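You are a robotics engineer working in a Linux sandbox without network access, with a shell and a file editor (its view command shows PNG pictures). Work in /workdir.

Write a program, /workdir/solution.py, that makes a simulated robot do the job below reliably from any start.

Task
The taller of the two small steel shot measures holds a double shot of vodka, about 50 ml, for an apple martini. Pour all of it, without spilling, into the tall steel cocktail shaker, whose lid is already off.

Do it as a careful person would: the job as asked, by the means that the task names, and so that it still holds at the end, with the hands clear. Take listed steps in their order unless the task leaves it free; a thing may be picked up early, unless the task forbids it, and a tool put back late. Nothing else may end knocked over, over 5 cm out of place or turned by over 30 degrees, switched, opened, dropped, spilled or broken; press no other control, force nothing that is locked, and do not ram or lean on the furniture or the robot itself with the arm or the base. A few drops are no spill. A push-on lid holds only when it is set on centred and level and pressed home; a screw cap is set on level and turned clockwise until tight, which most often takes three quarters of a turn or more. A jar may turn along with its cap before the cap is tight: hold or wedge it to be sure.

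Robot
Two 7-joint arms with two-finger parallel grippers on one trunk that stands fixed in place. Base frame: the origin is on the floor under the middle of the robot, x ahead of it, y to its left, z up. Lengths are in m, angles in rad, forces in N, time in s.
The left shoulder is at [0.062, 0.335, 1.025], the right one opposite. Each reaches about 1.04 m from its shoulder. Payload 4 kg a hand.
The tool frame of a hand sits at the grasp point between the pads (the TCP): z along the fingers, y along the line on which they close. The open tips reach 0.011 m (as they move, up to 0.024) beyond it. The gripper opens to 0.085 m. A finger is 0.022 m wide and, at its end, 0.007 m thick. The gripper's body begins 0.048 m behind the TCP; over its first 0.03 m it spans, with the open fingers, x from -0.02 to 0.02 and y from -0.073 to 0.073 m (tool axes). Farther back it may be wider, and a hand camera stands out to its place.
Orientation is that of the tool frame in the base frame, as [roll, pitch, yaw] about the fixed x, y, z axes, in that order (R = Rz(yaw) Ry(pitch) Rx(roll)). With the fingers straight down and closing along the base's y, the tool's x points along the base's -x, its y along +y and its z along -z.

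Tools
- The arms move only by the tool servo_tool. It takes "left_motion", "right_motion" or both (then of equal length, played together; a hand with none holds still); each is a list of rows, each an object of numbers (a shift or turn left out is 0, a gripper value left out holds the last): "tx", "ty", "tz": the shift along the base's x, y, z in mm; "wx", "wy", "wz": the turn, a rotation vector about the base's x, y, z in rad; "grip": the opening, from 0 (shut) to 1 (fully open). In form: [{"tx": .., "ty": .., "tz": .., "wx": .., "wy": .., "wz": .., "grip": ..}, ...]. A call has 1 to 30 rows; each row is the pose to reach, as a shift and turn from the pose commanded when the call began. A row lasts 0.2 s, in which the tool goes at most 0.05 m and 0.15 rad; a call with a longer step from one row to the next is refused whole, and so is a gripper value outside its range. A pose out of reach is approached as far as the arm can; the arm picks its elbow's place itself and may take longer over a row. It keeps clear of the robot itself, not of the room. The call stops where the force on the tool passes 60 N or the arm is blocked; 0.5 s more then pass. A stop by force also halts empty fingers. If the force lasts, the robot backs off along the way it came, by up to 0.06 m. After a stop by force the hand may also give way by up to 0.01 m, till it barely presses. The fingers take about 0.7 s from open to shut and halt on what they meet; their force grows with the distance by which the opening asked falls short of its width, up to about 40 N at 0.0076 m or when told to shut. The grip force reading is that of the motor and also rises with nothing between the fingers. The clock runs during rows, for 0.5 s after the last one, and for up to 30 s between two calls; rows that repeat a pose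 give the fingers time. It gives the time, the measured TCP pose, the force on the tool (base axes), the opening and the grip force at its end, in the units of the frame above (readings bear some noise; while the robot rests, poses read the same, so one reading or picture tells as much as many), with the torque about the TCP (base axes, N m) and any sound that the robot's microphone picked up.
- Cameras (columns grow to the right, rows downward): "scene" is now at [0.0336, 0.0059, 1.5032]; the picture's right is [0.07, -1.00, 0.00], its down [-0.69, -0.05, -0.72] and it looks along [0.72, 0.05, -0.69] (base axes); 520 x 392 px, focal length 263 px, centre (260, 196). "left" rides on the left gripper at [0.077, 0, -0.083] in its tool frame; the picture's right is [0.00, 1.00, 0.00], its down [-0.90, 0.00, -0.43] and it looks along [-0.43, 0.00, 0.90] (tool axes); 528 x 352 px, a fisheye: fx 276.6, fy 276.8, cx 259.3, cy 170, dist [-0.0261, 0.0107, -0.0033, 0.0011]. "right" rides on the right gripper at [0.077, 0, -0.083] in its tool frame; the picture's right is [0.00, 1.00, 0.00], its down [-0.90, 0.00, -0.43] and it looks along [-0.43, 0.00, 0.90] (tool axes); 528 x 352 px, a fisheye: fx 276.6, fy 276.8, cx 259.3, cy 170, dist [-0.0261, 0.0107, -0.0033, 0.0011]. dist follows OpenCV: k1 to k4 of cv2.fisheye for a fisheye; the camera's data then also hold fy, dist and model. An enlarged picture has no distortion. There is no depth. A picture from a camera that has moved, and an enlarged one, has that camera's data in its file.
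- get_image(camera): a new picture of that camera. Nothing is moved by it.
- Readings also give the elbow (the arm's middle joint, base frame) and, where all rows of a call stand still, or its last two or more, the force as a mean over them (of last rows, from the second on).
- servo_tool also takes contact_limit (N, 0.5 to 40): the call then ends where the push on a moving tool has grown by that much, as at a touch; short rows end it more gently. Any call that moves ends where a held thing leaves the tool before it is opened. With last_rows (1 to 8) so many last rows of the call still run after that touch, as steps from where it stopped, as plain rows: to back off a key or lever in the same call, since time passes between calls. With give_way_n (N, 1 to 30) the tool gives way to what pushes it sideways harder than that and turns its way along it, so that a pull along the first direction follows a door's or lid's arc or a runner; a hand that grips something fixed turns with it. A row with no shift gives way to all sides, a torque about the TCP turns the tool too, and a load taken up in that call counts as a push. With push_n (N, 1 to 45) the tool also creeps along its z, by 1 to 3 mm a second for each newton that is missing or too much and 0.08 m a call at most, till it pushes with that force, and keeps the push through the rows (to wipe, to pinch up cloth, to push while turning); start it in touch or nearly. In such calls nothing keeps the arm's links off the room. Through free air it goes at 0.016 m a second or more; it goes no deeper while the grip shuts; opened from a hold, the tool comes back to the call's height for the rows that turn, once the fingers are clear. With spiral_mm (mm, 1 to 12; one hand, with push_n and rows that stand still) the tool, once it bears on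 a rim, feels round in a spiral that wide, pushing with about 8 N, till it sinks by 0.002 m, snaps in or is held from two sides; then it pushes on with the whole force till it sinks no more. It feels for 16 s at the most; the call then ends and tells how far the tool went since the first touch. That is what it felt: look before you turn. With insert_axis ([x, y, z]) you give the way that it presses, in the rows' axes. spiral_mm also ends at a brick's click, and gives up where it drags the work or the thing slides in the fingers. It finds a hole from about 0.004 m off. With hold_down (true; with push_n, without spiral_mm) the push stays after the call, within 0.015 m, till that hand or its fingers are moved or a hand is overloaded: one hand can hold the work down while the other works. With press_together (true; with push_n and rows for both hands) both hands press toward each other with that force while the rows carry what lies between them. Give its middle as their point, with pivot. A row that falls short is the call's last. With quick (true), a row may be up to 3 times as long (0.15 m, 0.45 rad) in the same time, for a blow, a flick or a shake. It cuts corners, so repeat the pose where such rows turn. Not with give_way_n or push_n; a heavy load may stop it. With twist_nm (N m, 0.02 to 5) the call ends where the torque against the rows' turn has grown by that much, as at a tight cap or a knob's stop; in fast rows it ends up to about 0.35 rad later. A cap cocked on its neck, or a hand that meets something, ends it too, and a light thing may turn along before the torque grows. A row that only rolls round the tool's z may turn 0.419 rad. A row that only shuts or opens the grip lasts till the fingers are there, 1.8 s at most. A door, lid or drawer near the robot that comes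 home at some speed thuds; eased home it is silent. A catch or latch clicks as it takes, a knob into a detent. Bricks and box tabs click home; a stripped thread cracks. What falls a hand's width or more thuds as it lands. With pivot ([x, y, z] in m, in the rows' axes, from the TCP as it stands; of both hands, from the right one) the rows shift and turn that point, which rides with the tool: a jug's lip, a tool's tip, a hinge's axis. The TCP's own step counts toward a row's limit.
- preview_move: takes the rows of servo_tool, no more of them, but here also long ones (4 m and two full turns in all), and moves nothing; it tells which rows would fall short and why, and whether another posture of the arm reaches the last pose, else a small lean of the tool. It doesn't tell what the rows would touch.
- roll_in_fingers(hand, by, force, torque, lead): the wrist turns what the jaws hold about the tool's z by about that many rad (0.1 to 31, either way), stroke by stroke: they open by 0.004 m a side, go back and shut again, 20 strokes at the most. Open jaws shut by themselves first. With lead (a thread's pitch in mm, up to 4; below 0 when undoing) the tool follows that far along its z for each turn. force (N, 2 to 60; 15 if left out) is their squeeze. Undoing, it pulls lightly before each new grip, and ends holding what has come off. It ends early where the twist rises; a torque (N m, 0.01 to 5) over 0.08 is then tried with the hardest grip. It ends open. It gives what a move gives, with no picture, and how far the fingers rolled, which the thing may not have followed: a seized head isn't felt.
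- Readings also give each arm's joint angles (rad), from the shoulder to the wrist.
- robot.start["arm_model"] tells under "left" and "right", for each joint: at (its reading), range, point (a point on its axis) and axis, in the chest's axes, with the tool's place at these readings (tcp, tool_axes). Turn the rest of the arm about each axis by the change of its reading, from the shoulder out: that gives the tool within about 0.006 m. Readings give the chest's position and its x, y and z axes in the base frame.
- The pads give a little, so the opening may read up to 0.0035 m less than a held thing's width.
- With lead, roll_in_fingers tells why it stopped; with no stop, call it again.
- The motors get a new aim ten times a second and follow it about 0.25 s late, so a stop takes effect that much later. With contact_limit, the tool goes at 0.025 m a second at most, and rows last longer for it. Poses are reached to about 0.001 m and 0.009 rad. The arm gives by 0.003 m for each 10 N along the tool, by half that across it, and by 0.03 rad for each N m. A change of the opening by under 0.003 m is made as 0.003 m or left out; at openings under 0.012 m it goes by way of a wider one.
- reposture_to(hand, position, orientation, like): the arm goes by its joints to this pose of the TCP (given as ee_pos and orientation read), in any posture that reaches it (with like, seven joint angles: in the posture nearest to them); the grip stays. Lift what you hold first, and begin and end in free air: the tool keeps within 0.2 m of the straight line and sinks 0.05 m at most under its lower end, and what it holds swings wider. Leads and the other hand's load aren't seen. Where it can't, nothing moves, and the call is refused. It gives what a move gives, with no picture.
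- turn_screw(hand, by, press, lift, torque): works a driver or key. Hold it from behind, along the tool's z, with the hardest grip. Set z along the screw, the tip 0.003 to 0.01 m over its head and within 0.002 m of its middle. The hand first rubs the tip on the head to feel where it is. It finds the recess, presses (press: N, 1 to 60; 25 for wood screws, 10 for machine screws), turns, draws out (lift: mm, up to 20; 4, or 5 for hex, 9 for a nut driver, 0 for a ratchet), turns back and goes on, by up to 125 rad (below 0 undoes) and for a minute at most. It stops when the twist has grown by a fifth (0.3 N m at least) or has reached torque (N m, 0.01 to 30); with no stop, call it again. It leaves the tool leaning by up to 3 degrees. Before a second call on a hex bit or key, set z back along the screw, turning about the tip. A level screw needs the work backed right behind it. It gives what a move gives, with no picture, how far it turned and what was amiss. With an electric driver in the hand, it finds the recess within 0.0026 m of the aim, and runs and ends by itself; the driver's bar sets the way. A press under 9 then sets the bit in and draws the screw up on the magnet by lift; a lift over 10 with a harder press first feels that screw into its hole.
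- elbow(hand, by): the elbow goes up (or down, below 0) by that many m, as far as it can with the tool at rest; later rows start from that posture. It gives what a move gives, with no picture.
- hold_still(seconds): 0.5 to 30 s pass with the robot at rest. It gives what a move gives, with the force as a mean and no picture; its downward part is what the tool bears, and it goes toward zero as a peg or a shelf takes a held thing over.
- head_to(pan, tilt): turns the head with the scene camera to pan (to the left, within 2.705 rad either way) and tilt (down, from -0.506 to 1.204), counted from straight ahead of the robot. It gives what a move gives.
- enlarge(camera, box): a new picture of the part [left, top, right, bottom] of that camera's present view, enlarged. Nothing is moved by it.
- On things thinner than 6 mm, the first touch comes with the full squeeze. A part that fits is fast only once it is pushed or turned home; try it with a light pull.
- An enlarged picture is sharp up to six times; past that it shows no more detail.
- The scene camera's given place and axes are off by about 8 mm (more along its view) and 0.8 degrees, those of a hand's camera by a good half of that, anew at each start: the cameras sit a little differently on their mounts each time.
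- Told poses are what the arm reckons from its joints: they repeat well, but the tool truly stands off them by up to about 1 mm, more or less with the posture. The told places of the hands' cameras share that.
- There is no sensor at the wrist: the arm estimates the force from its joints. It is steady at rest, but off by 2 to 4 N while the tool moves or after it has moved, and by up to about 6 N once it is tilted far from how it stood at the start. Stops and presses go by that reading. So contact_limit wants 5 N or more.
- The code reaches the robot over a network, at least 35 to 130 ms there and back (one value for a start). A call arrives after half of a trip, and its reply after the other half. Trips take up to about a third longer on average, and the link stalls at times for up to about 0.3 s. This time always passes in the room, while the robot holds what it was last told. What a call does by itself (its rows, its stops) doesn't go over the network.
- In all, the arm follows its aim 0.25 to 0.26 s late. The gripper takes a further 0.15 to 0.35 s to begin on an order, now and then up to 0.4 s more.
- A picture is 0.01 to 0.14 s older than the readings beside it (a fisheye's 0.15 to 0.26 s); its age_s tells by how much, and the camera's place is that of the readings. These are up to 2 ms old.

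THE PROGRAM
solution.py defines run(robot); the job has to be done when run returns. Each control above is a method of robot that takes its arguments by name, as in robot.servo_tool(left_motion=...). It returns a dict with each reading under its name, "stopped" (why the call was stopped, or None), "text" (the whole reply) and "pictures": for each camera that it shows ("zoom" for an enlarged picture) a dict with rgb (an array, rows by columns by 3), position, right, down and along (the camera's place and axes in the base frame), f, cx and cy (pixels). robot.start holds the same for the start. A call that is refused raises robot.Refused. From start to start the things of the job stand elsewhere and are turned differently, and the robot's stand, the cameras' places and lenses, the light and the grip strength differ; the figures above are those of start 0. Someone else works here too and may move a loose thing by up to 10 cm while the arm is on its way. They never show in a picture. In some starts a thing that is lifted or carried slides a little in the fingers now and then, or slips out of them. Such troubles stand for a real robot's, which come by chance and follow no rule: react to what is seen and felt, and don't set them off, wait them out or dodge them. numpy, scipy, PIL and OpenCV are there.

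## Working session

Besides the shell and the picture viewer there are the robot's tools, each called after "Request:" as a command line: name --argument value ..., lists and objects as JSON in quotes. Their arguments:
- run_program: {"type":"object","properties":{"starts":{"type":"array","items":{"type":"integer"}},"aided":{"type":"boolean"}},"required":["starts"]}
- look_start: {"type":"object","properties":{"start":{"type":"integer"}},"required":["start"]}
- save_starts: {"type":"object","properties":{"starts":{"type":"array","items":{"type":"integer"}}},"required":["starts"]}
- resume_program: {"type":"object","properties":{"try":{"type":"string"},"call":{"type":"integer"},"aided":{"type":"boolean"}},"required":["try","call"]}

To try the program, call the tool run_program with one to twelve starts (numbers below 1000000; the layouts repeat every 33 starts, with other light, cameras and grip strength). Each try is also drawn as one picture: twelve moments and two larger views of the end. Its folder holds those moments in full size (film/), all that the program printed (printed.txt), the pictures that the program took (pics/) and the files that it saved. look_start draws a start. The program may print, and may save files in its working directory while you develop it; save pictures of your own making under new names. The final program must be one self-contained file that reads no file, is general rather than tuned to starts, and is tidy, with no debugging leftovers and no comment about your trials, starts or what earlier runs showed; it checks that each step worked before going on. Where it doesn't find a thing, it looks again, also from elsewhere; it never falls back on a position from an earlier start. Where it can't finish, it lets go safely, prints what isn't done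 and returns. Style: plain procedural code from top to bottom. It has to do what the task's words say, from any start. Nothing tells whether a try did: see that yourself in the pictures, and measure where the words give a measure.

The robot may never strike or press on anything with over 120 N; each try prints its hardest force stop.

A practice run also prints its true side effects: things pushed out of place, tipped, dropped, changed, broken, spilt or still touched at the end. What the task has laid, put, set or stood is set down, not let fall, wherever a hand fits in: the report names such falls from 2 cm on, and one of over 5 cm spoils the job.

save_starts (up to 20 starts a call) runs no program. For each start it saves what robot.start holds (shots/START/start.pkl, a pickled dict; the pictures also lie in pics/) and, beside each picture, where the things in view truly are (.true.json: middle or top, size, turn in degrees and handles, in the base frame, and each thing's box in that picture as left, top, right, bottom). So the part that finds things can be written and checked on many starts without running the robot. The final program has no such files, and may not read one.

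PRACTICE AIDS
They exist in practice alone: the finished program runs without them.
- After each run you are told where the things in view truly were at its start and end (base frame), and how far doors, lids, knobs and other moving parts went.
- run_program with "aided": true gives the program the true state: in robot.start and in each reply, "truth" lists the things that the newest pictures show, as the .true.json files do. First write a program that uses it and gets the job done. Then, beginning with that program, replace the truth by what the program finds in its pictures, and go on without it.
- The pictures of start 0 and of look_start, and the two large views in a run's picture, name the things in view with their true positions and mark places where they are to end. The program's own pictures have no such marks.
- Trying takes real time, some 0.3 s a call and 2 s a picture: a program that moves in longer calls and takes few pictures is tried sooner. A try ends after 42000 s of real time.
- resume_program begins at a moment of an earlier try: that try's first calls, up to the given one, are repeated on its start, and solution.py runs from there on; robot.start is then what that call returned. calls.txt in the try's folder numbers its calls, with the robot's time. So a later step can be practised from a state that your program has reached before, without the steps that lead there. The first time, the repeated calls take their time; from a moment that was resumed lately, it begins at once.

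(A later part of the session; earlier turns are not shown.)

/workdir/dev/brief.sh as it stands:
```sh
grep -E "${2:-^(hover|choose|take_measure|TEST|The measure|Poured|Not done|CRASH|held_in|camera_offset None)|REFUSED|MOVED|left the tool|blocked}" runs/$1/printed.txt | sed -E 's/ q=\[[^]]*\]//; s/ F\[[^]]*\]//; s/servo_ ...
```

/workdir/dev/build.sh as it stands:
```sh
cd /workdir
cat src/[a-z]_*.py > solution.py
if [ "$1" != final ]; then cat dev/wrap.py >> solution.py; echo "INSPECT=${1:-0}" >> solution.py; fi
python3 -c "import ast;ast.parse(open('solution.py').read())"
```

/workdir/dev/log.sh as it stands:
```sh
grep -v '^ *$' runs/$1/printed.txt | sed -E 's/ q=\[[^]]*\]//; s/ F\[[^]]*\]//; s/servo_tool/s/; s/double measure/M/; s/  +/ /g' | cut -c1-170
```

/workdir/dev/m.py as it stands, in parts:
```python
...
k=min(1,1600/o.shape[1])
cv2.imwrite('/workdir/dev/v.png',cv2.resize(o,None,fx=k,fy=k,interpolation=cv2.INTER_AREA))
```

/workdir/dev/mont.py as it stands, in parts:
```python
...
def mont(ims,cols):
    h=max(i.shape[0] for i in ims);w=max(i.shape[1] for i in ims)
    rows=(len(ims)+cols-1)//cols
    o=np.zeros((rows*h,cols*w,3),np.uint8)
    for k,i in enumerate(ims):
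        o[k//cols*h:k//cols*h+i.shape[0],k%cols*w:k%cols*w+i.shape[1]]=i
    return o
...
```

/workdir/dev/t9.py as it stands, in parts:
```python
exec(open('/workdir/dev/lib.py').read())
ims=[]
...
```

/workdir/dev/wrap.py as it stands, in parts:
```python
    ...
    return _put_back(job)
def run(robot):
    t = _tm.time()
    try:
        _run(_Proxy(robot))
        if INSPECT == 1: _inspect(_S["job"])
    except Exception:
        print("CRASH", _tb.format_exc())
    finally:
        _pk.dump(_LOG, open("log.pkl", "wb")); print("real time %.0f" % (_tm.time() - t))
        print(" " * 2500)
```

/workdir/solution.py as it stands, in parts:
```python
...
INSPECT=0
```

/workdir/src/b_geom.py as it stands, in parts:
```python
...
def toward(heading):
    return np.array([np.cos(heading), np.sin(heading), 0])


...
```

View /workdir/runs/022_start44/film.png

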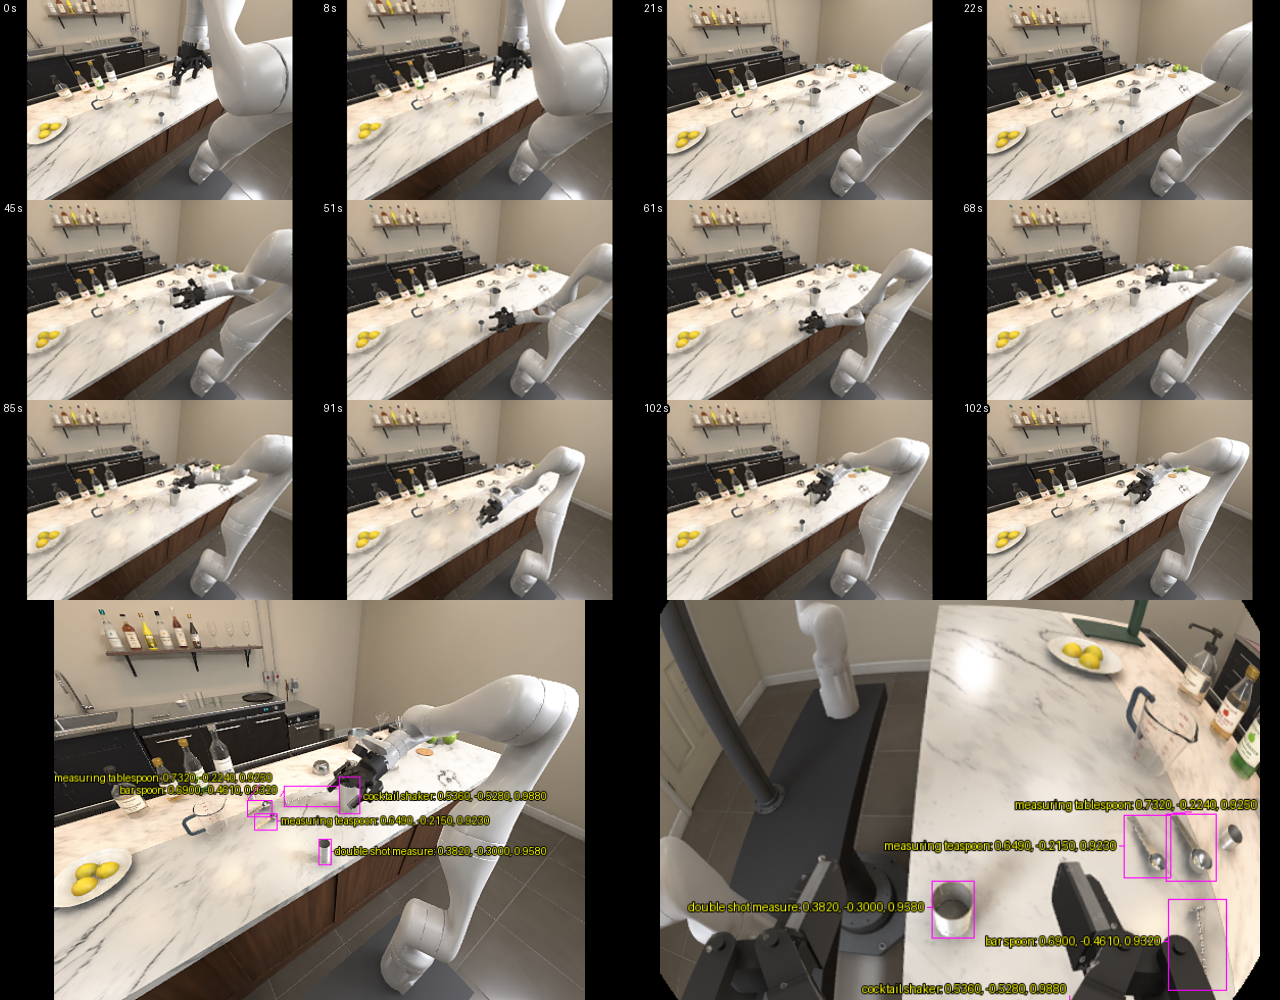

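```bash
cd /workdir; ls runs/022_start44/pics | tr '\n' ' '; cat dev/mont.py; cat runs/022_start44/calls.txt | head -70 | cut -c1-120
```

```text
000_left.json 000_left.png 000_right.json 000_right.png 000_scene.json 000_scene.png 007_scene.json 007_scene.png 008_zoom.json 008_zoom.png 009_scene.json 009_scene.png 010_zoom.json 010_zoom.png 016_right.json 016_right.png 017_zoom.json 017_zoom.png 018_zoom.json 018_zoom.png 020_zoom.json 020_zoom.png 021_right.json 021_right.png 022_zoom.json 022_zoom.png 025_zoom.json 025_zoom.png 026_right.json 026_right.png 027_zoom.json 027_zoom.png 029_zoom.json 029_zoom.png 040_zoom.json 040_zoom.png 041_zoom.json 041_zoom.png 045_zoom.json 045_zoom.png 046_zoom.json 046_zoom.png 048_zoom.json 048_zoom.png 049_right.json 049_right.png 053_zoom.json 053_zoom.png 056_zoom.json 056_zoom.png 060_zoom.json 060_zoom.png 062_zoom.json 062_zoom.png 070_zoom.json 070_zoom.png import pickle,json,glob,cv2,numpy as np,sys
def mont(ims,cols):
    h=max(i.shape[0] for i in ims);w=max(i.shape[1] for i in ims)
    rows=(len(ims)+cols-1)//cols
    o=np.zeros((rows*h,cols*w,3),np.uint8)
    for k,i in enumerate(ims):
        o[k//cols*h:k//cols*h+i.shape[0],k%cols*w:k%cols*w+i.shape[1]]=i
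    return o
if __name__=='__main__':
  for p in range(4):
    ims=[]
    for s in range(p*9,p*9+9):
        im=cv2.imread(f'shots/{s}/pics/000_scene.png')
        for t in json.load(open(f'shots/{s}/pics/000_scene.true.json'))['things']:
            b=t.get('box',[0,0,0,0]);cv2.rectangle(im,(b[0]-2,b[1]-2),(b[2]+2,b[3]+2),(255,0,255),1)
        cv2.putText(im,str(s),(5,380),0,1,(0,255,0),2)
        ims.append(im)
    cv2.imwrite(f'dev/m{p}.png',mont(ims,3))
1 8.1 s reposture_to
2 12.0 s reposture_to
3 20.2 s reposture_to
4 21.3 s head_to
5 21.4 s get_image
6 22.1 s enlarge
7 22.3 s get_image
8 22.9 s enlarge
9 34.0 s reposture_to
10 45.0 s reposture_to
11 45.0 s preview_move
12 45.1 s get_image
13 45.9 s enlarge
14 46.1 s enlarge
15 47.8 s servo_tool
16 47.9 s enlarge
17 48.1 s get_image
18 48.6 s enlarge
19 50.5 s servo_tool
20 50.6 s enlarge
21 50.8 s get_image
22 51.2 s enlarge
23 52.9 s servo_tool
24 52.9 s enlarge
25 55.1 s servo_tool
26 56.3 s servo_tool
27 57.6 s servo_tool
28 58.9 s servo_tool
29 60.1 s servo_tool
30 61.4 s servo_tool
31 62.6 s servo_tool
32 64.6 s servo_tool
33 64.7 s enlarge
34 64.9 s enlarge
35 65.5 s preview_move
36 68.5 s servo_tool
37 68.5 s enlarge
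38 68.8 s enlarge
39 70.8 s servo_tool
40 70.8 s enlarge
41 71.1 s get_image
42 76.6 s servo_tool
43 79.7 s hold_still
44 79.7 s enlarge
45 85.3 s servo_tool
46 85.4 s enlarge
47 86.2 s preview_move
48 90.7 s servo_tool
49 90.8 s enlarge
50 92.1 s servo_tool
51 92.2 s enlarge
52 95.0 s servo_tool
53 96.9 s servo_tool
54 98.5 s hold_still
55 100.8 s servo_tool
56 102.4 s servo_tool
57 102.5 s enlarge
```

```bash
cd /workdir; cat > dev/pm.py <<'EOF'
import sys,cv2,glob
sys.path.insert(0,'/workdir/dev')
from mont import mont
ims=[]
for a in sys.argv[1:]:
    run,ns=a.split(':')
    for n in ns.split(','):
        f=glob.glob(f'/workdir/runs/{run}/pics/{int(n):03d}_*.png')[0]
        im=cv2.imread(f); s=380/max(im.shape[:2]); im=cv2.resize(im,None,fx=s,fy=s,interpolation=cv2.INTER_AREA)
        cv2.putText(im,f'{run[4:]} {n}',(4,16),0,.55,(0,255,0),2); ims.append(im)
cv2.imwrite('/workdir/dev/v.png',mont(ims,4))
EOF
python3 dev/pm.py 022_start44:17,29,40,48,53,56,60,62,70
```

```text
(no output)
```

View /workdir/dev/v.png

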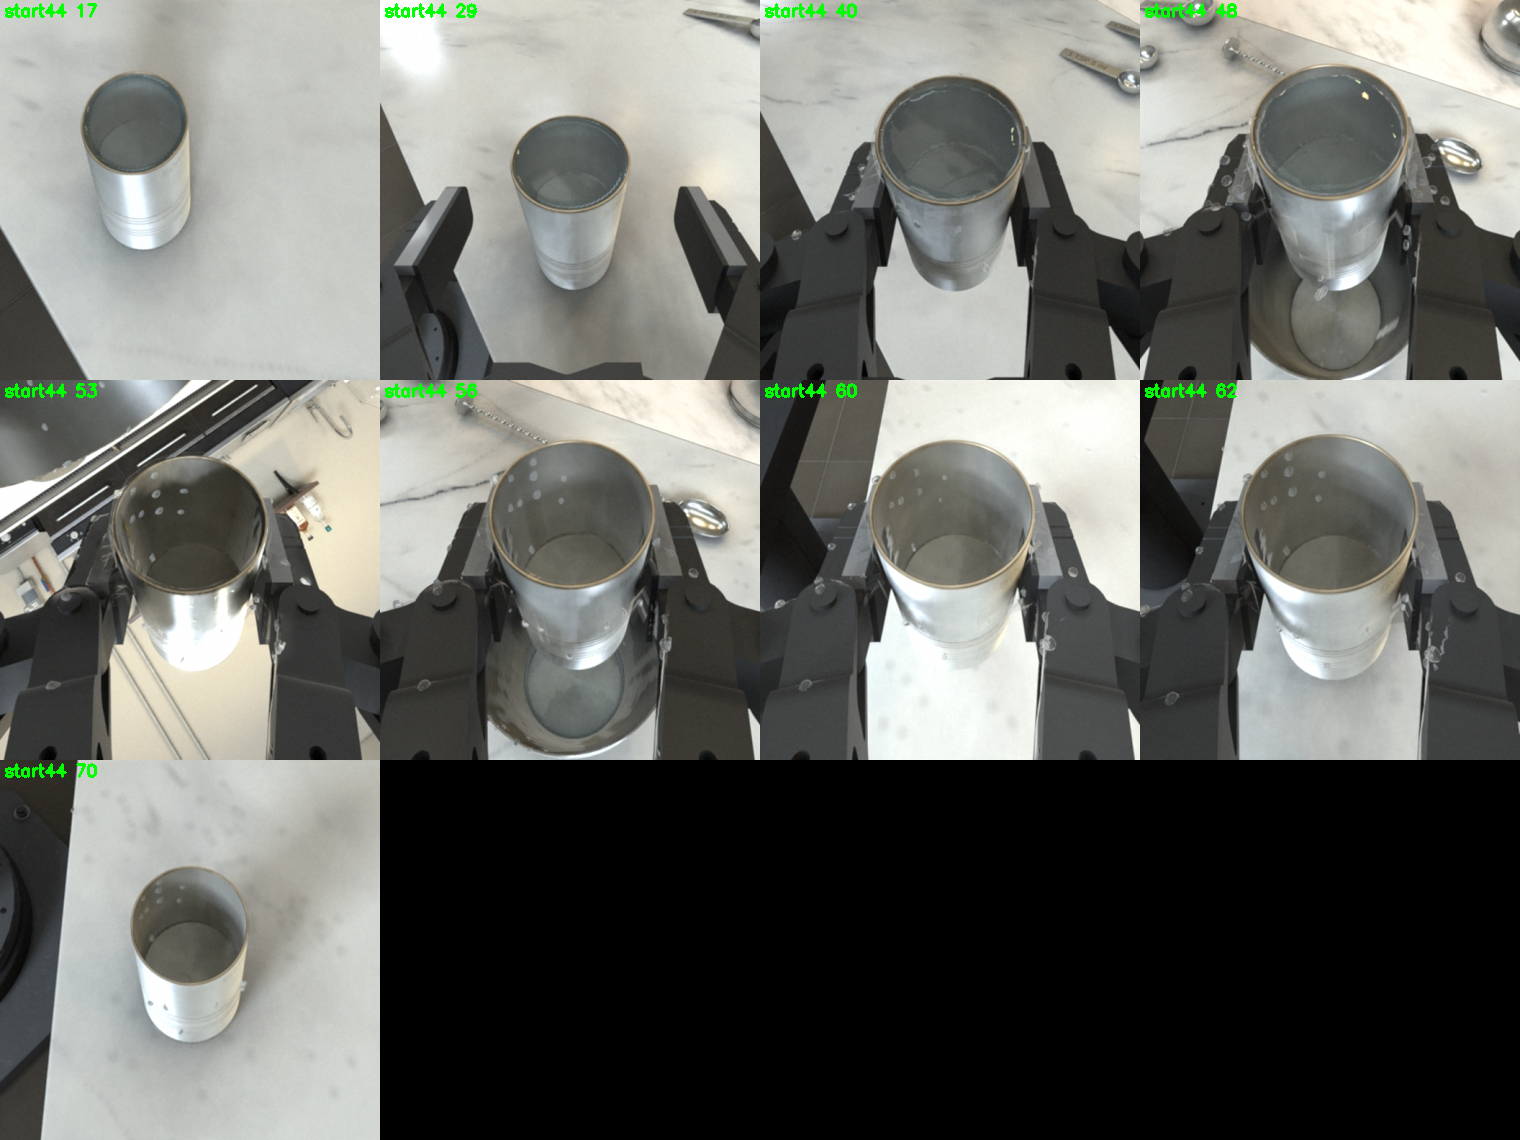

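```bash
cd /workdir; python3 - <<'EOF'
s=open('dev/wrap.py').read()
add='''
_hover, _choose = hover, choose
def _shift():
    rng = np.random.default_rng(); return rng.uniform(.05, .1) * toward(rng.uniform(-np.pi, np.pi))
def hover(job):
    if INSPECT == 3 and not _S.get("staleM"):
        _S["staleM"] = True; d = _shift(); print("TEST stale measure", d); job["measure"] = job["measure"][0] + d, job["measure"][1]
    return _hover(job)
def choose(job, planner):
    if INSPECT == 3 and not _S.get("staleS"):
        _S["staleS"] = True; d = _shift(); print("TEST stale shaker", d); job["shaker"] = job["shaker"] + d
    return _choose(job, planner)
def run(robot):'''
assert s.count('\ndef run(robot):')==1
open('dev/wrap.py','w').write(s.replace('\ndef run(robot):',add))
EOF
bash dev/build.sh 3 && python3 dev/check.py
```

```text
unused []
```

Request:
run_program --starts '[70,71,72,75,78,79,80,81,83,87]' --aided true

```text
start 70: the program ran to its end; ended at 522 s after 289 calls; force stops 0; side effects: double measure tipped; spilled 48 ml or g; something was spilt; picture: runs/023_start70/film.png
truly, at the start (base frame, m): double shot measure middle [0.601, 0.069, 0.958], turned 134.0 degrees; cocktail shaker middle [0.895, -0.122, 0.988], turned -110.0 degrees
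truly, at the end (base frame, m): double shot measure middle [0.611, 0.013, 0.939], turned -177.0 degrees; cocktail shaker middle [0.99, -0.152, 0.988], turned -111.0 degrees; lemon half middle [0.324, 0.716, 0.932], turned 95.0 degrees; side plate middle [0.357, 0.725, 0.93], turned -45.0 degrees; lemon half middle [0.366, 0.758, 0.932], turned 25.0 degrees; lemon half middle [0.381, 0.7, 0.932], turned -45.0 degrees

start 71: the program ran to its end; ended at 118 s after 60 calls; force stops 0; side effects: none; picture: runs/023_start71/film.png
truly, at the start (base frame, m): double shot measure middle [0.486, -0.202, 0.958], turned -147.0 degrees; cocktail shaker middle [0.539, -0.639, 0.988], turned 68.0 degrees; lemon half middle [0.735, 0.327, 0.932], turned 50.0 degrees; side plate middle [0.765, 0.31, 0.93], turned -90.0 degrees; lemon half middle [0.765, 0.276, 0.932], turned -90.0 degrees
truly, at the end (base frame, m): double shot measure middle [0.486, -0.202, 0.958], turned -126.0 degrees; cocktail shaker middle [0.539, -0.639, 0.988], turned 68.0 degrees; measuring teaspoon middle [0.699, -0.215, 0.923], turned -81.0 degrees; measuring tablespoon middle [0.782, -0.224, 0.925], turned -86.0 degrees; bar spoon middle [0.74, -0.461, 0.932], turned -95.0 degrees; measuring jug middle [0.77, -0.027, 0.974], turned -78.0 degrees

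start 72: the program ran to its end; ended at 123 s after 70 calls; force stops 0; side effects: none; picture: runs/023_start72/film.png
truly, at the start (base frame, m): double shot measure middle [0.689, -0.125, 0.958], turned 115.0 degrees; cocktail shaker middle [0.706, 0.086, 0.988], turned 35.0 degrees
truly, at the end (base frame, m): double shot measure middle [0.69, -0.124, 0.958], turned 151.0 degrees; cocktail shaker middle [0.706, 0.086, 0.988], turned 35.0 degrees; lemon half middle [0.324, 0.716, 0.932], turned 95.0 degrees; side plate middle [0.357, 0.725, 0.93], turned -45.0 degrees; lemon half middle [0.366, 0.758, 0.932], turned 25.0 degrees; lemon half middle [0.381, 0.7, 0.932], turned -45.0 degrees

start 75: the program ran to its end; ended at 136 s after 73 calls; force stops 0; side effects: none; picture: runs/023_start75/film.png
truly, at the start (base frame, m): double shot measure middle [0.646, 0.169, 0.958], turned -44.0 degrees; cocktail shaker middle [0.733, -0.025, 0.988], turned 150.0 degrees
truly, at the end (base frame, m): double shot measure middle [0.648, 0.169, 0.958], turned -63.0 degrees; cocktail shaker middle [0.733, -0.025, 0.988], turned 150.0 degrees; measuring teaspoon middle [0.717, 0.343, 0.923], turned -36.0 degrees; measuring tablespoon middle [0.782, 0.395, 0.925], turned -41.0 degrees; measuring jug middle [0.634, 0.525, 0.974], turned -33.0 degrees; bar spoon middle [0.92, 0.198, 0.932], turned -50.0 degrees

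start 78: the program ran to its end; ended at 170 s after 107 calls; force stops 0; side effects: none; picture: runs/023_start78/film.png
truly, at the start (base frame, m): double shot measure middle [0.72, -0.023, 0.958], turned -118.0 degrees; cocktail shaker middle [0.931, -0.016, 0.988], turned 173.0 degrees
truly, at the end (base frame, m): double shot measure middle [0.721, -0.023, 0.958], turned -116.0 degrees; cocktail shaker middle [0.931, -0.016, 0.988], turned 173.0 degrees; lemon half middle [0.359, 0.751, 0.932], turned 95.0 degrees; bar spoon middle [0.92, 0.198, 0.932], turned -50.0 degrees; side plate middle [0.392, 0.76, 0.93], turned -45.0 degrees

start 79: the program ran to its end; ended at 155 s after 79 calls; force stops 0; side effects: spilled 48 ml or g; something was spilt; picture: runs/023_start79/film.png
truly, at the start (base frame, m): double shot measure middle [0.536, -0.153, 0.958], turned 9.0 degrees; cocktail shaker middle [0.539, -0.73, 0.988], turned 124.0 degrees; lemon half middle [0.685, 0.327, 0.932], turned 50.0 degrees; side plate middle [0.715, 0.31, 0.93], turned -90.0 degrees; lemon half middle [0.715, 0.276, 0.932], turned -90.0 degrees; lemon half middle [0.745, 0.327, 0.932], turned -20.0 degrees
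truly, at the end (base frame, m): double shot measure middle [0.537, -0.153, 0.958], turned 61.0 degrees; cocktail shaker middle [0.539, -0.73, 0.988], turned 124.0 degrees; measuring jug middle [0.72, -0.027, 0.974], turned -78.0 degrees; measuring teaspoon middle [0.649, -0.215, 0.923], turned -81.0 degrees; measuring tablespoon middle [0.732, -0.224, 0.925], turned -86.0 degrees; single shot measure middle [0.835, -0.225, 0.933], turned -100.0 degrees

start 80: the program ran to its end; ended at 150 s after 82 calls; force stops 0; side effects: none; picture: runs/023_start80/film.png
truly, at the start (base frame, m): double shot measure middle [0.555, 0.296, 0.958], turned -108.0 degrees; cocktail shaker middle [0.728, -0.028, 0.988], turned -170.0 degrees
truly, at the end (base frame, m): double shot measure middle [0.555, 0.296, 0.958], turned -107.0 degrees; cocktail shaker middle [0.728, -0.028, 0.988], turned -170.0 degrees; measuring teaspoon middle [0.646, 0.343, 0.923], turned -36.0 degrees; measuring tablespoon middle [0.711, 0.395, 0.925], turned -41.0 degrees; measuring jug middle [0.564, 0.525, 0.974], turned -33.0 degrees; lemon half middle [0.288, 0.751, 0.932], turned 95.0 degrees; bar spoon middle [0.849, 0.198, 0.932], turned -50.0 degrees; single shot measure middle [0.785, 0.467, 0.933], turned -55.0 degrees; side plate middle [0.322, 0.76, 0.93], turned -45.0 degrees; lemon half middle [0.346, 0.736, 0.932], turned -45.0 degrees; lemon half middle [0.331, 0.793, 0.932], turned 25.0 degrees

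start 81: the program ran to its end; ended at 123 s after 69 calls; force stops 0; side effects: none; picture: runs/023_start81/film.png
truly, at the start (base frame, m): double shot measure middle [0.67, 0.148, 0.958], turned -88.0 degrees; cocktail shaker middle [0.878, -0.085, 0.988], turned -22.0 degrees
truly, at the end (base frame, m): double shot measure middle [0.67, 0.148, 0.958], turned -91.0 degrees; cocktail shaker middle [0.878, -0.085, 0.988], turned -22.0 degrees; measuring teaspoon middle [0.717, 0.272, 0.923], turned -36.0 degrees; measuring tablespoon middle [0.782, 0.324, 0.925], turned -41.0 degrees; bar spoon middle [0.92, 0.127, 0.932], turned -50.0 degrees; measuring jug middle [0.634, 0.455, 0.974], turned -33.0 degrees; lemon half middle [0.359, 0.681, 0.932], turned 95.0 degrees; single shot measure middle [0.856, 0.396, 0.933], turned -55.0 degrees; side plate middle [0.392, 0.689, 0.93], turned -45.0 degrees; lemon half middle [0.401, 0.723, 0.932], turned 25.0 degrees

start 83: the program ran to its end; ended at 112 s after 65 calls; force stops 0; side effects: none; picture: runs/023_start83/film.png
truly, at the start (base frame, m): double shot measure middle [0.652, 0.006, 0.958], turned 139.0 degrees; cocktail shaker middle [0.793, -0.043, 0.988], turned -155.0 degrees
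truly, at the end (base frame, m): double shot measure middle [0.652, 0.006, 0.958], turned 149.0 degrees; cocktail shaker middle [0.793, -0.043, 0.988], turned -155.0 degrees; lemon half middle [0.324, 0.716, 0.932], turned 95.0 degrees; measuring teaspoon middle [0.682, 0.307, 0.923], turned -36.0 degrees; bar spoon middle [0.884, 0.162, 0.932], turned -50.0 degrees; side plate middle [0.357, 0.725, 0.93], turned -45.0 degrees; lemon half middle [0.366, 0.758, 0.932], turned 25.0 degrees; lemon half middle [0.381, 0.7, 0.932], turned -45.0 degrees

start 87: the program ran to its end; ended at 114 s after 68 calls; force stops 0; side effects: none; picture: runs/023_start87/film.png
truly, at the start (base frame, m): double shot measure middle [0.708, -0.087, 0.958], turned -92.0 degrees; cocktail shaker middle [0.804, -0.155, 0.988], turned -79.0 degrees; measuring jug middle [0.634, 0.455, 0.974], turned -33.0 degrees; lemon half middle [0.417, 0.665, 0.932], turned -45.0 degrees; lemon half middle [0.359, 0.681, 0.932], turned 95.0 degrees; side plate middle [0.392, 0.689, 0.93], turned -45.0 degrees; measuring teaspoon middle [0.717, 0.272, 0.923], turned -36.0 degrees; lemon half middle [0.401, 0.723, 0.932], turned 25.0 degrees
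truly, at the end (base frame, m): double shot measure middle [0.708, -0.085, 0.958], turned -92.0 degrees; cocktail shaker middle [0.804, -0.155, 0.988], turned -79.0 degrees; lemon half middle [0.359, 0.681, 0.932], turned 95.0 degrees; bar spoon middle [0.92, 0.127, 0.932], turned -50.0 degrees; measuring teaspoon middle [0.717, 0.272, 0.923], turned -36.0 degrees; side plate middle [0.392, 0.689, 0.93], turned -45.0 degrees; lemon half middle [0.401, 0.723, 0.932], turned 25.0 degrees
```

```bash
cd /workdir; for s in 71 72 75 78 79 80 81 83 87; do echo -n "$s: "; bash dev/brief.sh 023_start$s; done; bash dev/log.sh 023_start70 | head -110
```

```text
71: TEST stale measure [0.0867 0.0111 0. ]|hover right cost 4.74 head 62 pitch 20|take_measure False|hover right cost 4.98 head 68 pitch 20|take_measure True|TEST stale shaker [0.0569 0.0068 0. ]|choose h: 19, lip: 40 cost 2.6|choose h: 89, tilt: 0 cost 0.0|Poured: the vodka is in the shaker.|
72: TEST stale measure [0.0801 0.058 0. ]|hover right cost 4.74 head 15 pitch 20|take_measure False|hover right cost 4.46 head -0 pitch 20|take_measure True|TEST stale shaker [-0.052 -0.0629 0. ]|choose h: 31, lip: -40 cost 3.6|choose h: 45, lip: -40 cost 3.2|choose h: 31, tilt: 0 cost 0.8|Poured: the vodka is in the shaker.|
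75: TEST stale measure [-0.0662 -0.0641 0. ]|hover right cost 4.52 head 31 pitch 20|take_measure False|hover left cost 4.48 head 15 pitch 20|take_measure True|TEST stale shaker [-0.0816 -0.0399 0. ]|choose h: -34, lip: 40 cost 3.6|choose h: -16, lip: -40 cost 3.2|choose h: -4, tilt: 0 cost 0.6|Poured: the vodka is in the shaker.|
78: TEST stale measure [ 0.0113 -0.0801 0. ]|hover right cost 6.38 head -38 pitch 20|take_measure False|hover right cost 6.50 head 18 pitch 20|take_measure True|TEST stale shaker [0.0507 0.0714 0. ]|choose None|choose h: 13, tilt: 0 cost 0.1|hover right cost 6.52 head 18 pitch 20|take_measure True|choose h: 20, lip: 70 cost 5.0|choose h: 25, tilt: 0 cost 1.1|Poured: the vodka is in the shaker.|
79: TEST stale measure [ 0.0212 -0.0486 0. ]|hover right cost 4.77 head 59 pitch 20|take_measure False|hover right cost 4.82 head 64 pitch 20|take_measure True|#38 s[7] t=74.2 right [0.534, -0.161, 1.1178] open 0.0255 cup [-149.5 4.9 79.9] tilt 102 stopped in row 7 (right hand): the held |The measure slipped out of the fingers.|MOVED M [0.549, -0.142, 0.95] [0.557, -0.135, 0.939] at call 39|hover right cost 0.09 head -108 pitch 110|take_measure True|TEST stale shaker [-0.0485 0.0401 0. ]|choose h: -64, tilt: 0 cost 0.1|held_in NONE|Not done: the vodka is spilt.|
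80: TEST stale measure [0.0735 0.0027 0. ]|hover left cost 4.43 head 55 pitch 20|take_measure False|hover right cost 4.61 head 88 pitch 20|take_measure True|TEST stale shaker [0.0894 0.0003 0. ]|choose h: 46, lip: 55 cost 3.6|choose h: 49, lip: 40 cost 2.9|choose h: 88, tilt: 0 cost 0.0|Poured: the vodka is in the shaker.|
81: TEST stale measure [-0.0559 -0.0076 0. ]|hover right cost 5.65 head 33 pitch 20|take_measure False|hover right cost 5.88 head 42 pitch 20|take_measure True|TEST stale shaker [-0.088 0.0333 0. ]|choose h: 21, lip: -40 cost 3.2|choose h: 17, lip: -55 cost 4.1|choose h: 38, tilt: 0 cost 1.0|Poured: the vodka is in the shaker.|
83: TEST stale measure [-0.0026 0.0576 0. ]|hover right cost 4.56 head 26 pitch 20|take_measure False|hover right cost 4.43 head 20 pitch 20|take_measure True|TEST stale shaker [ 0.017 -0.0658 0. ]|choose h: -7, lip: 40 cost 3.1|choose h: 22, lip: -40 cost 3.2|choose h: 30, tilt: 0 cost 0.7|Poured: the vodka is in the shaker.|
87: TEST stale measure [0.0151 0.0656 0. ]|hover right cost 4.60 head 18 pitch 20|take_measure False|hover right cost 4.56 head 3 pitch 20|take_measure True|TEST stale shaker [0.0036 0.0762 0. ]|choose h: 19, lip: -40 cost 3.2|choose h: 1, lip: 40 cost 3.1|choose h: 9, tilt: 0 cost 0.9|Poured: the vodka is in the shaker.|
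 #1 reposture_to[0] t=8.0 left [0.0863, 0.6859, 1.241] open 0.0853 
 #2 reposture_to[0] t=16.2 right [0.0511, -0.6873, 1.2407] open 0.0853 
 #3 head_to[0] t=17.4 left [0.0865, 0.6858, 1.2411] open 0.0853 
vessels_in #4 M [0.71, 0.66, 0.62]
vessels_in #5 M [0.39, 0.29, 0.24]
seen_at scene M None
vessels_in #6 M [0.92, 0.92, 0.21]
seen_at scene M [0.602 0.0661] err [ 1. -2.9]
vessels_in #7 shaker [0.86, 0.44, 0.44]
vessels_in #8 shaker [0.87, 0.87, 0.15]
seen_at scene shaker [ 0.9018 -0.1262] err [ 6.8 -4.2]
TEST stale measure [-0.0182 -0.0808 0. ]
 #9 reposture_to[0] t=30.3 right [0.3731, -0.1588, 1.241] open 0.0853 
 #10 reposture_to[0] t=39.5 right [0.549, -0.0721, 1.1548] open 0.0853 cup [-134.7 -29.2 205.8] tilt 0 
 #11 preview every row is in reach
hover right cost 5.93 head 59 pitch 20
camera_offset [-0.0004 0.0041 -0.0008]
vessels_in #13 M [0.18, 0.14, 0.13]
seen_at right M None
vessels_in #14 M [0.62, 0.25, 0.24]
vessels_in #15 M [0.93, 0.93, 0.23]
seen_at right M [0.603 0.0695] err [2. 0.5]
take_measure False
 #16 s[5] t=43.4 right [0.5193, -0.1199, 1.1557] open 0.0853 cup [-116.4 -29. 258.9] tilt 0 
 #17 s[1] t=44.2 right [0.5194, -0.1195, 1.1555] open 0.0853 cup [-116.4 -28.1 258.6] tilt 0 
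vessels_in #18 M [0.94, 0.94, 0.68]
seen_at right M [0.6025 0.0682] err [ 1.5 -0.8]
vessels_in #19 shaker [0.79, 0.79, 0.2]
seen_at right shaker [ 0.9008 -0.1234] err [ 5.8 -1.4]
 #20 reposture_to[0] t=62.8 right [0.3826, -0.1766, 1.2411] open 0.0853 
 #21 reposture_to[0] t=64.6 right [0.3405, -0.1094, 1.2416] open 0.0853 
 #22 reposture_to[0] t=71.3 right [0.5431, 0.0386, 1.155] open 0.0853 cup [-162.9 -0.8 128.6] tilt 0 
 #23 preview every row is in reach
hover right cost 5.44 head 26 pitch 20
vessels_in #24 M [0.95, 0.95, 0.31]
seen_at right M [0.6017 0.0673] err [ 0.7 -1.7]
 #25 s[5] t=73.3 right [0.5455, 0.0395, 1.0823] open 0.0853 cup [-95.1 -2.2 101.7] tilt 0 
vessels_in #26 M [0.94, 0.94, 0.26]
seen_at right M [0.6018 0.068 ] err [ 0.8 -1. ]
 #27 s[6] t=75.4 right [0.5504, 0.0424, 0.9942] open 0.0853 cup [-14.4 -1.3 66.1] tilt 0 
vessels_in #28 M [0.95, 0.95, 0.15]
seen_at right M [0.602 0.0685] err [ 1. -0.5]
 #29 s[5] t=77.3 right [0.5957, 0.065, 0.963] open 0.0853 cup [-2.5 -1.2 7.8] tilt 0 
vessels_in #30 M [0.95, 0.95, 0.11]
seen_at right M [0.6014 0.0689] err [ 0.4 -0.1]
 #31 s[1] t=78.4 right [0.5942, 0.066, 0.9647] open 0.0853 cup [-3.8 0.4 9.3] tilt 0 
vessels_in #32 M [0.93, 0.93, 0.42]
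seen_at right M [0.6021 0.069 ] err [1.1 0. ]
 #33 s[1] t=79.5 right [0.5953, 0.0652, 0.9631] open 0.0853 cup [-2.4 -0.9 8.1] tilt 0 
vessels_in #34 M [0.93, 0.93, 0.43]
seen_at right M [0.6017 0.0689] err [ 0.7 -0.1]
 #35 s[3] t=81.8 right [0.5952, 0.0651, 0.9631] open 0.0473 cup [-2.4 -0.9 8.3] tilt 0 
 #36 s[1] t=83.1 right [0.5952, 0.0651, 0.9631] open 0.0432 cup [-2.4 -0.9 8.3] tilt 0 
 #37 s[1] t=84.4 right [0.5952, 0.0651, 0.9631] open 0.0400 cup [-2.4 -0.9 8.3] tilt 0 
 #38 s[1] t=85.7 right [0.5952, 0.0652, 0.9631] open 0.0372 cup [-2.4 -0.8 8.2] tilt 0 
 #39 s[1] t=87.0 right [0.5951, 0.0652, 0.9631] open 0.0364 cup [-2.4 -0.8 8.3] tilt 0 
 #40 s[1] t=87.8 right [0.5951, 0.0652, 0.9631] open 0.0364 cup [-2.4 -0.8 8.3] tilt 0 
 #41 s[1] t=89.1 right [0.5951, 0.0652, 0.9631] open 0.0364 cup [-2.4 -0.8 8.3] tilt 0 
take_measure True
 #42 s[7] t=91.3 right [0.5958, 0.0654, 1.1208] open 0.0364 cup [-45.6 -1.1 23.2] tilt 0 
held_in NONE
still_held c [-2.2 0. 8.9] tilt 0.3
vessels_in #44 shaker [0.8, 0.8, 0.19]
seen_at right shaker [ 0.8985 -0.1259] err [ 3.5 -3.9]
TEST stale shaker [ 0.0239 -0.0763 0. ]
 #45 preview every row is in reach
choose {'heading': -15, 'lip': 55} cost 4.0
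 #46 s[13] t=95.8 right [0.8278, -0.2499, 1.1203] open 0.0260 cup [-183.1 -99. -7. ] tilt 110 stopped in row 13 (right hand): the held thing left the tool; the commanded 
The measure slipped out of the fingers.
still_held False
 MOVED double shot measure [0.786, -0.136, 0.951] [0.764, -0.068, 0.939] at call 47
 #47 hold_still[0] t=97.5 right [0.8278, -0.2499, 1.1202] open 0.0260 cup [-207.7 -159.1 -39.3] tilt 90 
 #48 s[6] t=99.2 right [0.7734, -0.2357, 1.1547] open 0.0260 cup [-220.7 -159.3 25.4] tilt 90 
 #49 s[1] t=100.7 right [0.7734, -0.2358, 1.1547] open 0.0853 cup [-220.7 -159.5 25.3] tilt 90 
vessels_in #50 M [0.39, 0.15, 0.1]
seen_at right M None
vessels_in #51 M [0.58, 0.53, 0.43]
vessels_in #52 M [0.49, 0.49, 0.1]
seen_at right M None
vessels_in #53 M [0.53, 0.4, 0.2]
seen_at right M None
vessels_in #54 M [0.35, 0.28, 0.27]
seen_at right M None
vessels_in #55 M [0.66, 0.58, 0.54]
vessels_in #56 M [0.48, 0.39, 0.34]
seen_at scene M None
vessels_in #57 M [0.22, 0.18, 0.1]
seen_at scene M None
vessels_in #58 M [0.21, 0.2, 0.19]
seen_at scene M None
 #59 reposture_to[0] t=119.4 right [0.4134, -0.2789, 1.2413] open 0.0853 
 #60 reposture_to[0] t=124.5 right [0.0508, -0.6874, 1.2412] open 0.0853 
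vessels_in #61 M [0.71, 0.62, 0.61]
vessels_in #62 M [0.39, 0.37, 0.29]
seen_at scene M None
vessels_in #63 M [0.47, 0.44, 0.32]
seen_at scene M None
vessels_in #64 M [0.28, 0.25, 0.25]
seen_at scene M None
 #65 head_to[0] t=133.2 right [0.0512, -0.6874, 1.2411] open 0.0853 
vessels_in #66 M [0.67, 0.58, 0.54]
vessels_in #67 M [0.39, 0.38, 0.36]
seen_at scene M None
vessels_in #68 M [0.39, 0.33, 0.2]
seen_at scene M None
vessels_in #69 M [0.35, 0.26, 0.26]
seen_at scene M None
 #70 head_to[0] t=142.5 right [0.0512, -0.6875, 1.2411] open 0.0853 
vessels_in #71 M [0.89, 0.86, 0.77]
vessels_in #72 M [0.57, 0.53, 0.38]
```

```bash
cd /workdir; ls runs/023_start70/pics/*.png | sed 's/.*\///' | head -40 | tr '\n' ' '; bash dev/log.sh 023_start70 | sed -n '110,400p' | grep -vE "vessels_in|M None" | head -120
```

```text
000_left.png 000_right.png 000_scene.png 006_scene.png 007_zoom.png 008_zoom.png 009_scene.png 010_zoom.png 016_right.png 017_zoom.png 018_right.png 019_zoom.png 022_zoom.png 023_zoom.png 031_zoom.png 033_zoom.png 035_zoom.png 038_zoom.png 040_zoom.png 042_zoom.png 053_zoom.png 054_zoom.png 061_zoom.png 062_right.png 064_zoom.png 065_zoom.png 066_zoom.png 068_scene.png 069_zoom.png 070_zoom.png 071_zoom.png 075_scene.png 076_zoom.png 077_zoom.png 078_zoom.png 081_scene.png 082_zoom.png 083_zoom.png 084_zoom.png 087_scene.png  #75 head_to[0] t=152.4 right [0.0512, -0.6875, 1.2411] open 0.0853 
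seen_at scene M [ 0.7636 -0.0668] LYING -58 err [-0.4 1.2]
 #79 head_to[0] t=160.3 right [0.0512, -0.6875, 1.2411] open 0.0853 
seen_at scene shaker [ 0.8999 -0.1251] err [ 4.9 -3.1]
 #82 reposture_to[0] t=167.2 right [0.0512, -0.6875, 1.2411] open 0.0853 
 #83 reposture_to[0] t=171.8 left [0.3746, 0.1605, 1.241] open 0.0853 
 #84 reposture_to[0] t=175.3 left [0.6927, -0.0016, 1.1544] open 0.0853 cup [-82.2 -0.5 221.7] tilt 90 
 #85 preview every row is in reach
hover left cost 45.13 head -43 pitch 45
camera_offset [-0.0022 0.0008 0.0041]
seen_at left M [ 0.7649 -0.0694] LYING -58 err [ 0.9 -1.4]
seen_at left shaker [ 0.8976 -0.1245] err [ 2.6 -2.5]
 #89 s[5] t=179.2 left [0.7122, -0.0214, 1.084] open 0.0853 cup [-53.4 -1.1 151.8] tilt 90 
seen_at left M [ 0.7646 -0.069 ] LYING -58 err [ 0.6 -1. ]
seen_at left shaker [ 0.8971 -0.1238] err [ 2.1 -1.8]
 #92 s[6] t=182.5 left [0.7347, -0.0418, 0.9965] open 0.0853 cup [-13.3 -1.1 68.4] tilt 90 
seen_at left M [ 0.7646 -0.0686] LYING -58 err [ 0.6 -0.6]
seen_at scene shaker [ 0.8992 -0.125 ] err [ 4.2 -3. ]
 MOVED cocktail shaker [0.895, -0.122, 0.988] [0.915, -0.128, 0.988] at call 96
 #96 s[5] t=185.9 left [0.7621, -0.0668, 0.9477] open 0.0853 cup [-4.6 -0.4 7.7] tilt 90 
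 MOVED cocktail shaker [0.915, -0.128, 0.988] [0.95, -0.14, 0.988] at call 97
seen_at left M [ 0.7642 -0.0688] LYING -58 err [ 0.2 -0.8]
 MOVED cocktail shaker [0.95, -0.14, 0.988] [0.99, -0.152, 0.988] at call 98
 #98 s[3] t=188.8 left [0.7621, -0.0665, 0.9474] open 0.0473 cup [-4.4 -2.3 8.9] tilt 90 
 #99 s[1] t=190.1 left [0.762, -0.0665, 0.9475] open 0.0432 cup [-4.4 -0.9 9. ] tilt 90 
 #100 s[1] t=191.7 left [0.762, -0.0665, 0.9474] open 0.0400 cup [-4.9 -0.2 8.4] tilt 90 
 #101 s[1] t=193.0 left [0.762, -0.0665, 0.9475] open 0.0369 cup [-4.9 -0.2 8.5] tilt 90 
 #102 s[1] t=194.3 left [0.762, -0.0665, 0.9475] open 0.0364 cup [-4.9 -0.2 8.5] tilt 90 
 #103 s[1] t=195.1 left [0.762, -0.0665, 0.9475] open 0.0364 cup [-4.9 -0.2 8.5] tilt 90 
 #104 s[1] t=196.4 left [0.7621, -0.0665, 0.9475] open 0.0364 cup [-5. -0.2 8.4] tilt 90 
take_measure True
 #105 s[3] t=197.7 left [0.7617, -0.0674, 0.9776] open 0.0364 cup [-4.8 -0.4 8.8] tilt 90 
held_in NONE
still_held c [-4.3 0. 8.6] tilt 90.0
 #107 preview every row is in reach
choose {'heading': 70, 'tilt': 90} cost 44.4
 #108 s[30] t=200.1 left [0.7363, -0.0369, 0.9811] open 0.0260 cup [-18.1 8.8 42.9] tilt 90 stopped in row 8 (left hand): the held thing left the tool; the commanded pose
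The measure slipped out of the fingers.
still_held False
put_back None
 #109 hold_still[0] t=201.7 left [0.7363, -0.0369, 0.9811] open 0.0260 cup [-18.1 8.8 42.9] tilt 90 
 #110 s[9] t=204.1 left [0.6962, -0.0233, 1.1555] open 0.0260 cup [-111.8 8.2 196. ] tilt 90 
 #111 s[1] t=205.9 left [0.696, -0.0229, 1.1551] open 0.0853 cup [-110.9 8.3 196.1] tilt 90 
seen_at left M [ 0.7515 -0.0515] LYING -30 err [ 1.5 -0.5]
seen_at left shaker [ 0.9921 -0.1548] err [ 2.1 -2.8]
 #114 reposture_to[0] t=220.2 left [0.3702, 0.1533, 1.2407] open 0.0853 
 #115 reposture_to[0] t=221.1 left [0.3715, 0.1544, 1.2407] open 0.0853 
 #116 reposture_to[0] t=224.3 left [0.7024, -0.0232, 1.1548] open 0.0853 cup [-42. 1.2 219.7] tilt 90 
 #117 preview every row is in reach
hover left cost 44.28 head -30 pitch 65
seen_at left M [ 0.7513 -0.052 ] LYING -30 err [ 1.3 -1. ]
seen_at scene shaker [ 0.9977 -0.1565] err [ 7.7 -4.5]
 #121 s[5] t=228.0 left [0.7148, -0.0315, 1.0895] open 0.0853 cup [-27.2 -1.5 154.4] tilt 90 
seen_at left M [ 0.7506 -0.0524] LYING -30 err [ 0.6 -1.4]
seen_at scene shaker [ 0.9953 -0.156 ] err [ 5.3 -4. ]
 #125 s[5] t=231.3 left [0.7318, -0.0403, 1.0083] open 0.0853 cup [-10.7 -0.3 72.6] tilt 90 
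seen_at left M [ 0.7501 -0.0515] LYING -30 err [ 0.1 -0.5]
seen_at scene shaker [ 0.9949 -0.156 ] err [ 4.9 -4. ]
 #129 s[5] t=234.6 left [0.7499, -0.0518, 0.9489] open 0.0853 cup [-4.9 -0.7 9.8] tilt 90 
seen_at left M [ 0.7499 -0.0513] LYING -31 err [-0.1 -0.3]
 #131 s[3] t=237.8 left [0.7498, -0.0518, 0.9493] open 0.0473 cup [-5. -0.7 10.2] tilt 90 
 #132 s[1] t=239.1 left [0.7498, -0.0518, 0.9493] open 0.0432 cup [-5. -0.7 10.2] tilt 90 
 #133 s[1] t=240.4 left [0.7498, -0.0518, 0.9493] open 0.0400 cup [-5. -0.7 10.2] tilt 90 
 #134 s[1] t=241.7 left [0.7498, -0.0518, 0.9493] open 0.0372 cup [-5. -0.7 10.2] tilt 90 
 #135 s[1] t=243.0 left [0.7498, -0.0517, 0.9494] open 0.0364 cup [-5. -0.7 10.3] tilt 90 
 #136 s[1] t=243.8 left [0.7498, -0.0518, 0.9493] open 0.0364 cup [-5. -0.7 10.2] tilt 90 
 #137 s[1] t=245.1 left [0.7497, -0.0517, 0.9494] open 0.0364 cup [-4.9 -0.7 10.3] tilt 90 
take_measure True
 #138 s[3] t=246.6 left [0.7493, -0.0517, 0.9789] open 0.0364 cup [-5.6 -0.4 10.5] tilt 90 
held_in NONE
still_held c [-4.6 0. 10. ] tilt 90.0
 #140 preview every row is in reach
choose {'heading': 82, 'tilt': 90} cost 42.3
 #141 s[29] t=253.4 left [0.6416, 0.0713, 0.9817] open 0.0364 cup [-5.2 0.5 10.5] tilt 86 
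held_in NONE
still_held c [-4.6 0. 10. ] tilt 89.9
 #143 s[3] t=254.8 left [0.6405, 0.0697, 0.9619] open 0.0364 cup [-4.7 0.5 10.9] tilt 86 
held_in NONE
still_held c [-4.6 0. 10. ] tilt 89.9
 #145 s[17] t=257.8 left [0.6416, 0.0711, 0.9493] open 0.0364 cup [-4.8 0.4 10.2] tilt 90 stopped in row 11 (left hand): the force on the tool changed by as much as was a
 #146 s[5] t=259.8 left [0.6414, 0.0703, 0.9492] open 0.0601 cup [-4.9 0.6 10.1] tilt 90 
put_back None
 #147 hold_still[0] t=261.4 left [0.6414, 0.0703, 0.9492] open 0.0601 cup [-4.9 0.6 10.1] tilt 90 
 #148 s[9] t=263.3 left [0.641, 0.0708, 1.0164] open 0.0601 cup [-33.2 1. 71. ] tilt 90 [('left hand out of reach, approached as far as the arm can', 'row 4 (row 4: joint
 #149 s[1] t=264.5 left [0.6409, 0.0708, 1.0164] open 0.0848 cup [-33.2 1.1 71. ] tilt 90 
seen_at left M [0.6409 0.0713] LYING 82 err [-1.1 1.3]
seen_at scene shaker [ 0.9961 -0.1562] err [ 6.1 -4.2]
 #153 reposture_to[0] t=282.8 left [0.3842, 0.1803, 1.2407] open 0.0848 
 #154 reposture_to[0] t=284.2 left [0.4033, 0.2312, 1.2411] open 0.0848 
 #155 reposture_to[0] t=288.8 left [0.63, 0.173, 1.1551] open 0.0848 cup [-79.4 -0.5 227.1] tilt 90 
 #156 preview every row is in reach
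hover left cost 0.83 head -84 pitch 45
seen_at left M [0.6418 0.0678] LYING 82 err [-0.2 -2.2]
 #158 s[5] t=291.9 left [0.6334, 0.1447, 1.0832] open 0.0848 cup [-50.5 -0.2 155.5] tilt 90 
seen_at left M [0.6421 0.0687] LYING 82 err [ 0.1 -1.3]
 #160 s[6] t=294.8 left [0.6376, 0.1146, 0.997] open 0.0848 cup [-9.9 1. 73.4] tilt 90 
seen_at left M [0.6415 0.0687] LYING 82 err [-0.5 -1.3]
 #162 s[5] t=297.5 left [0.6413, 0.0775, 0.9465] open 0.0848 cup [-0.6 0.1 11.3] tilt 90 
seen_at left M [0.6415 0.0696] LYING 82 err [-0.5 -0.4]
 #164 s[3] t=300.7 left [0.6416, 0.0776, 0.9475] open 0.0468 cup [-1.3 0.4 12.1] tilt 90 
 #165 s[1] t=302.1 left [0.6416, 0.0777, 0.9476] open 0.0439 cup [-2. 0.3 11.5] tilt 90 
 #166 s[1] t=303.4 left [0.6415, 0.0776, 0.9476] open 0.0400 cup [-2. 0.2 11.5] tilt 90 
 #167 s[1] t=304.4 left [0.6415, 0.0776, 0.9476] open 0.0364 cup [-2. 0.2 11.5] tilt 90 
 #168 s[1] t=305.4 left [0.6416, 0.0777, 0.9476] open 0.0364 cup [-2. 0.3 11.5] tilt 90 
 #169 s[1] t=306.1 left [0.6416, 0.0777, 0.9476] open 0.0364 cup [-2. 0.3 11.5] tilt 90 
 #170 s[1] t=307.5 left [0.6416, 0.0777, 0.9476] open 0.0364 cup [-2. 0.3 11.5] tilt 90 
take_measure True
 #171 s[3] t=308.7 left [0.6411, 0.0775, 0.9778] open 0.0364 cup [-1.5 -0.2 10.9] tilt 90 
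held_in NONE
still_held c [-0.7 0. 12.3] tilt 90.0
 #173 preview every row is in reach
choose {'heading': 58, 'tilt': 0} cost 0.0
 #174 s[27] t=310.8 left [0.6358, 0.0755, 1.0086] open 0.0260 cup [ 1.9 22.8 84.6] tilt 90 stopped in row 6 (left hand): the held thing left the tool; the commanded pose 
The measure slipped out of the fingers.
still_held False
put_back None
 MOVED double shot measure [0.619, 0.025, 0.939] [0.594, 0.025, 0.939] at call 175
 #175 hold_still[0] t=312.4 left [0.6361, 0.0757, 1.0084] open 0.0260 cup [ 1.9 48.1 82.7] tilt 90 
 #176 s[8] t=314.6 left [0.6316, 0.1095, 1.1552] open 0.0260 cup [-54. 53.2 222.6] tilt 90 
 #177 s[1] t=316.2 left [0.6317, 0.1094, 1.1551] open 0.0848 cup [-53.6 53.5 222.5] tilt 90 
```

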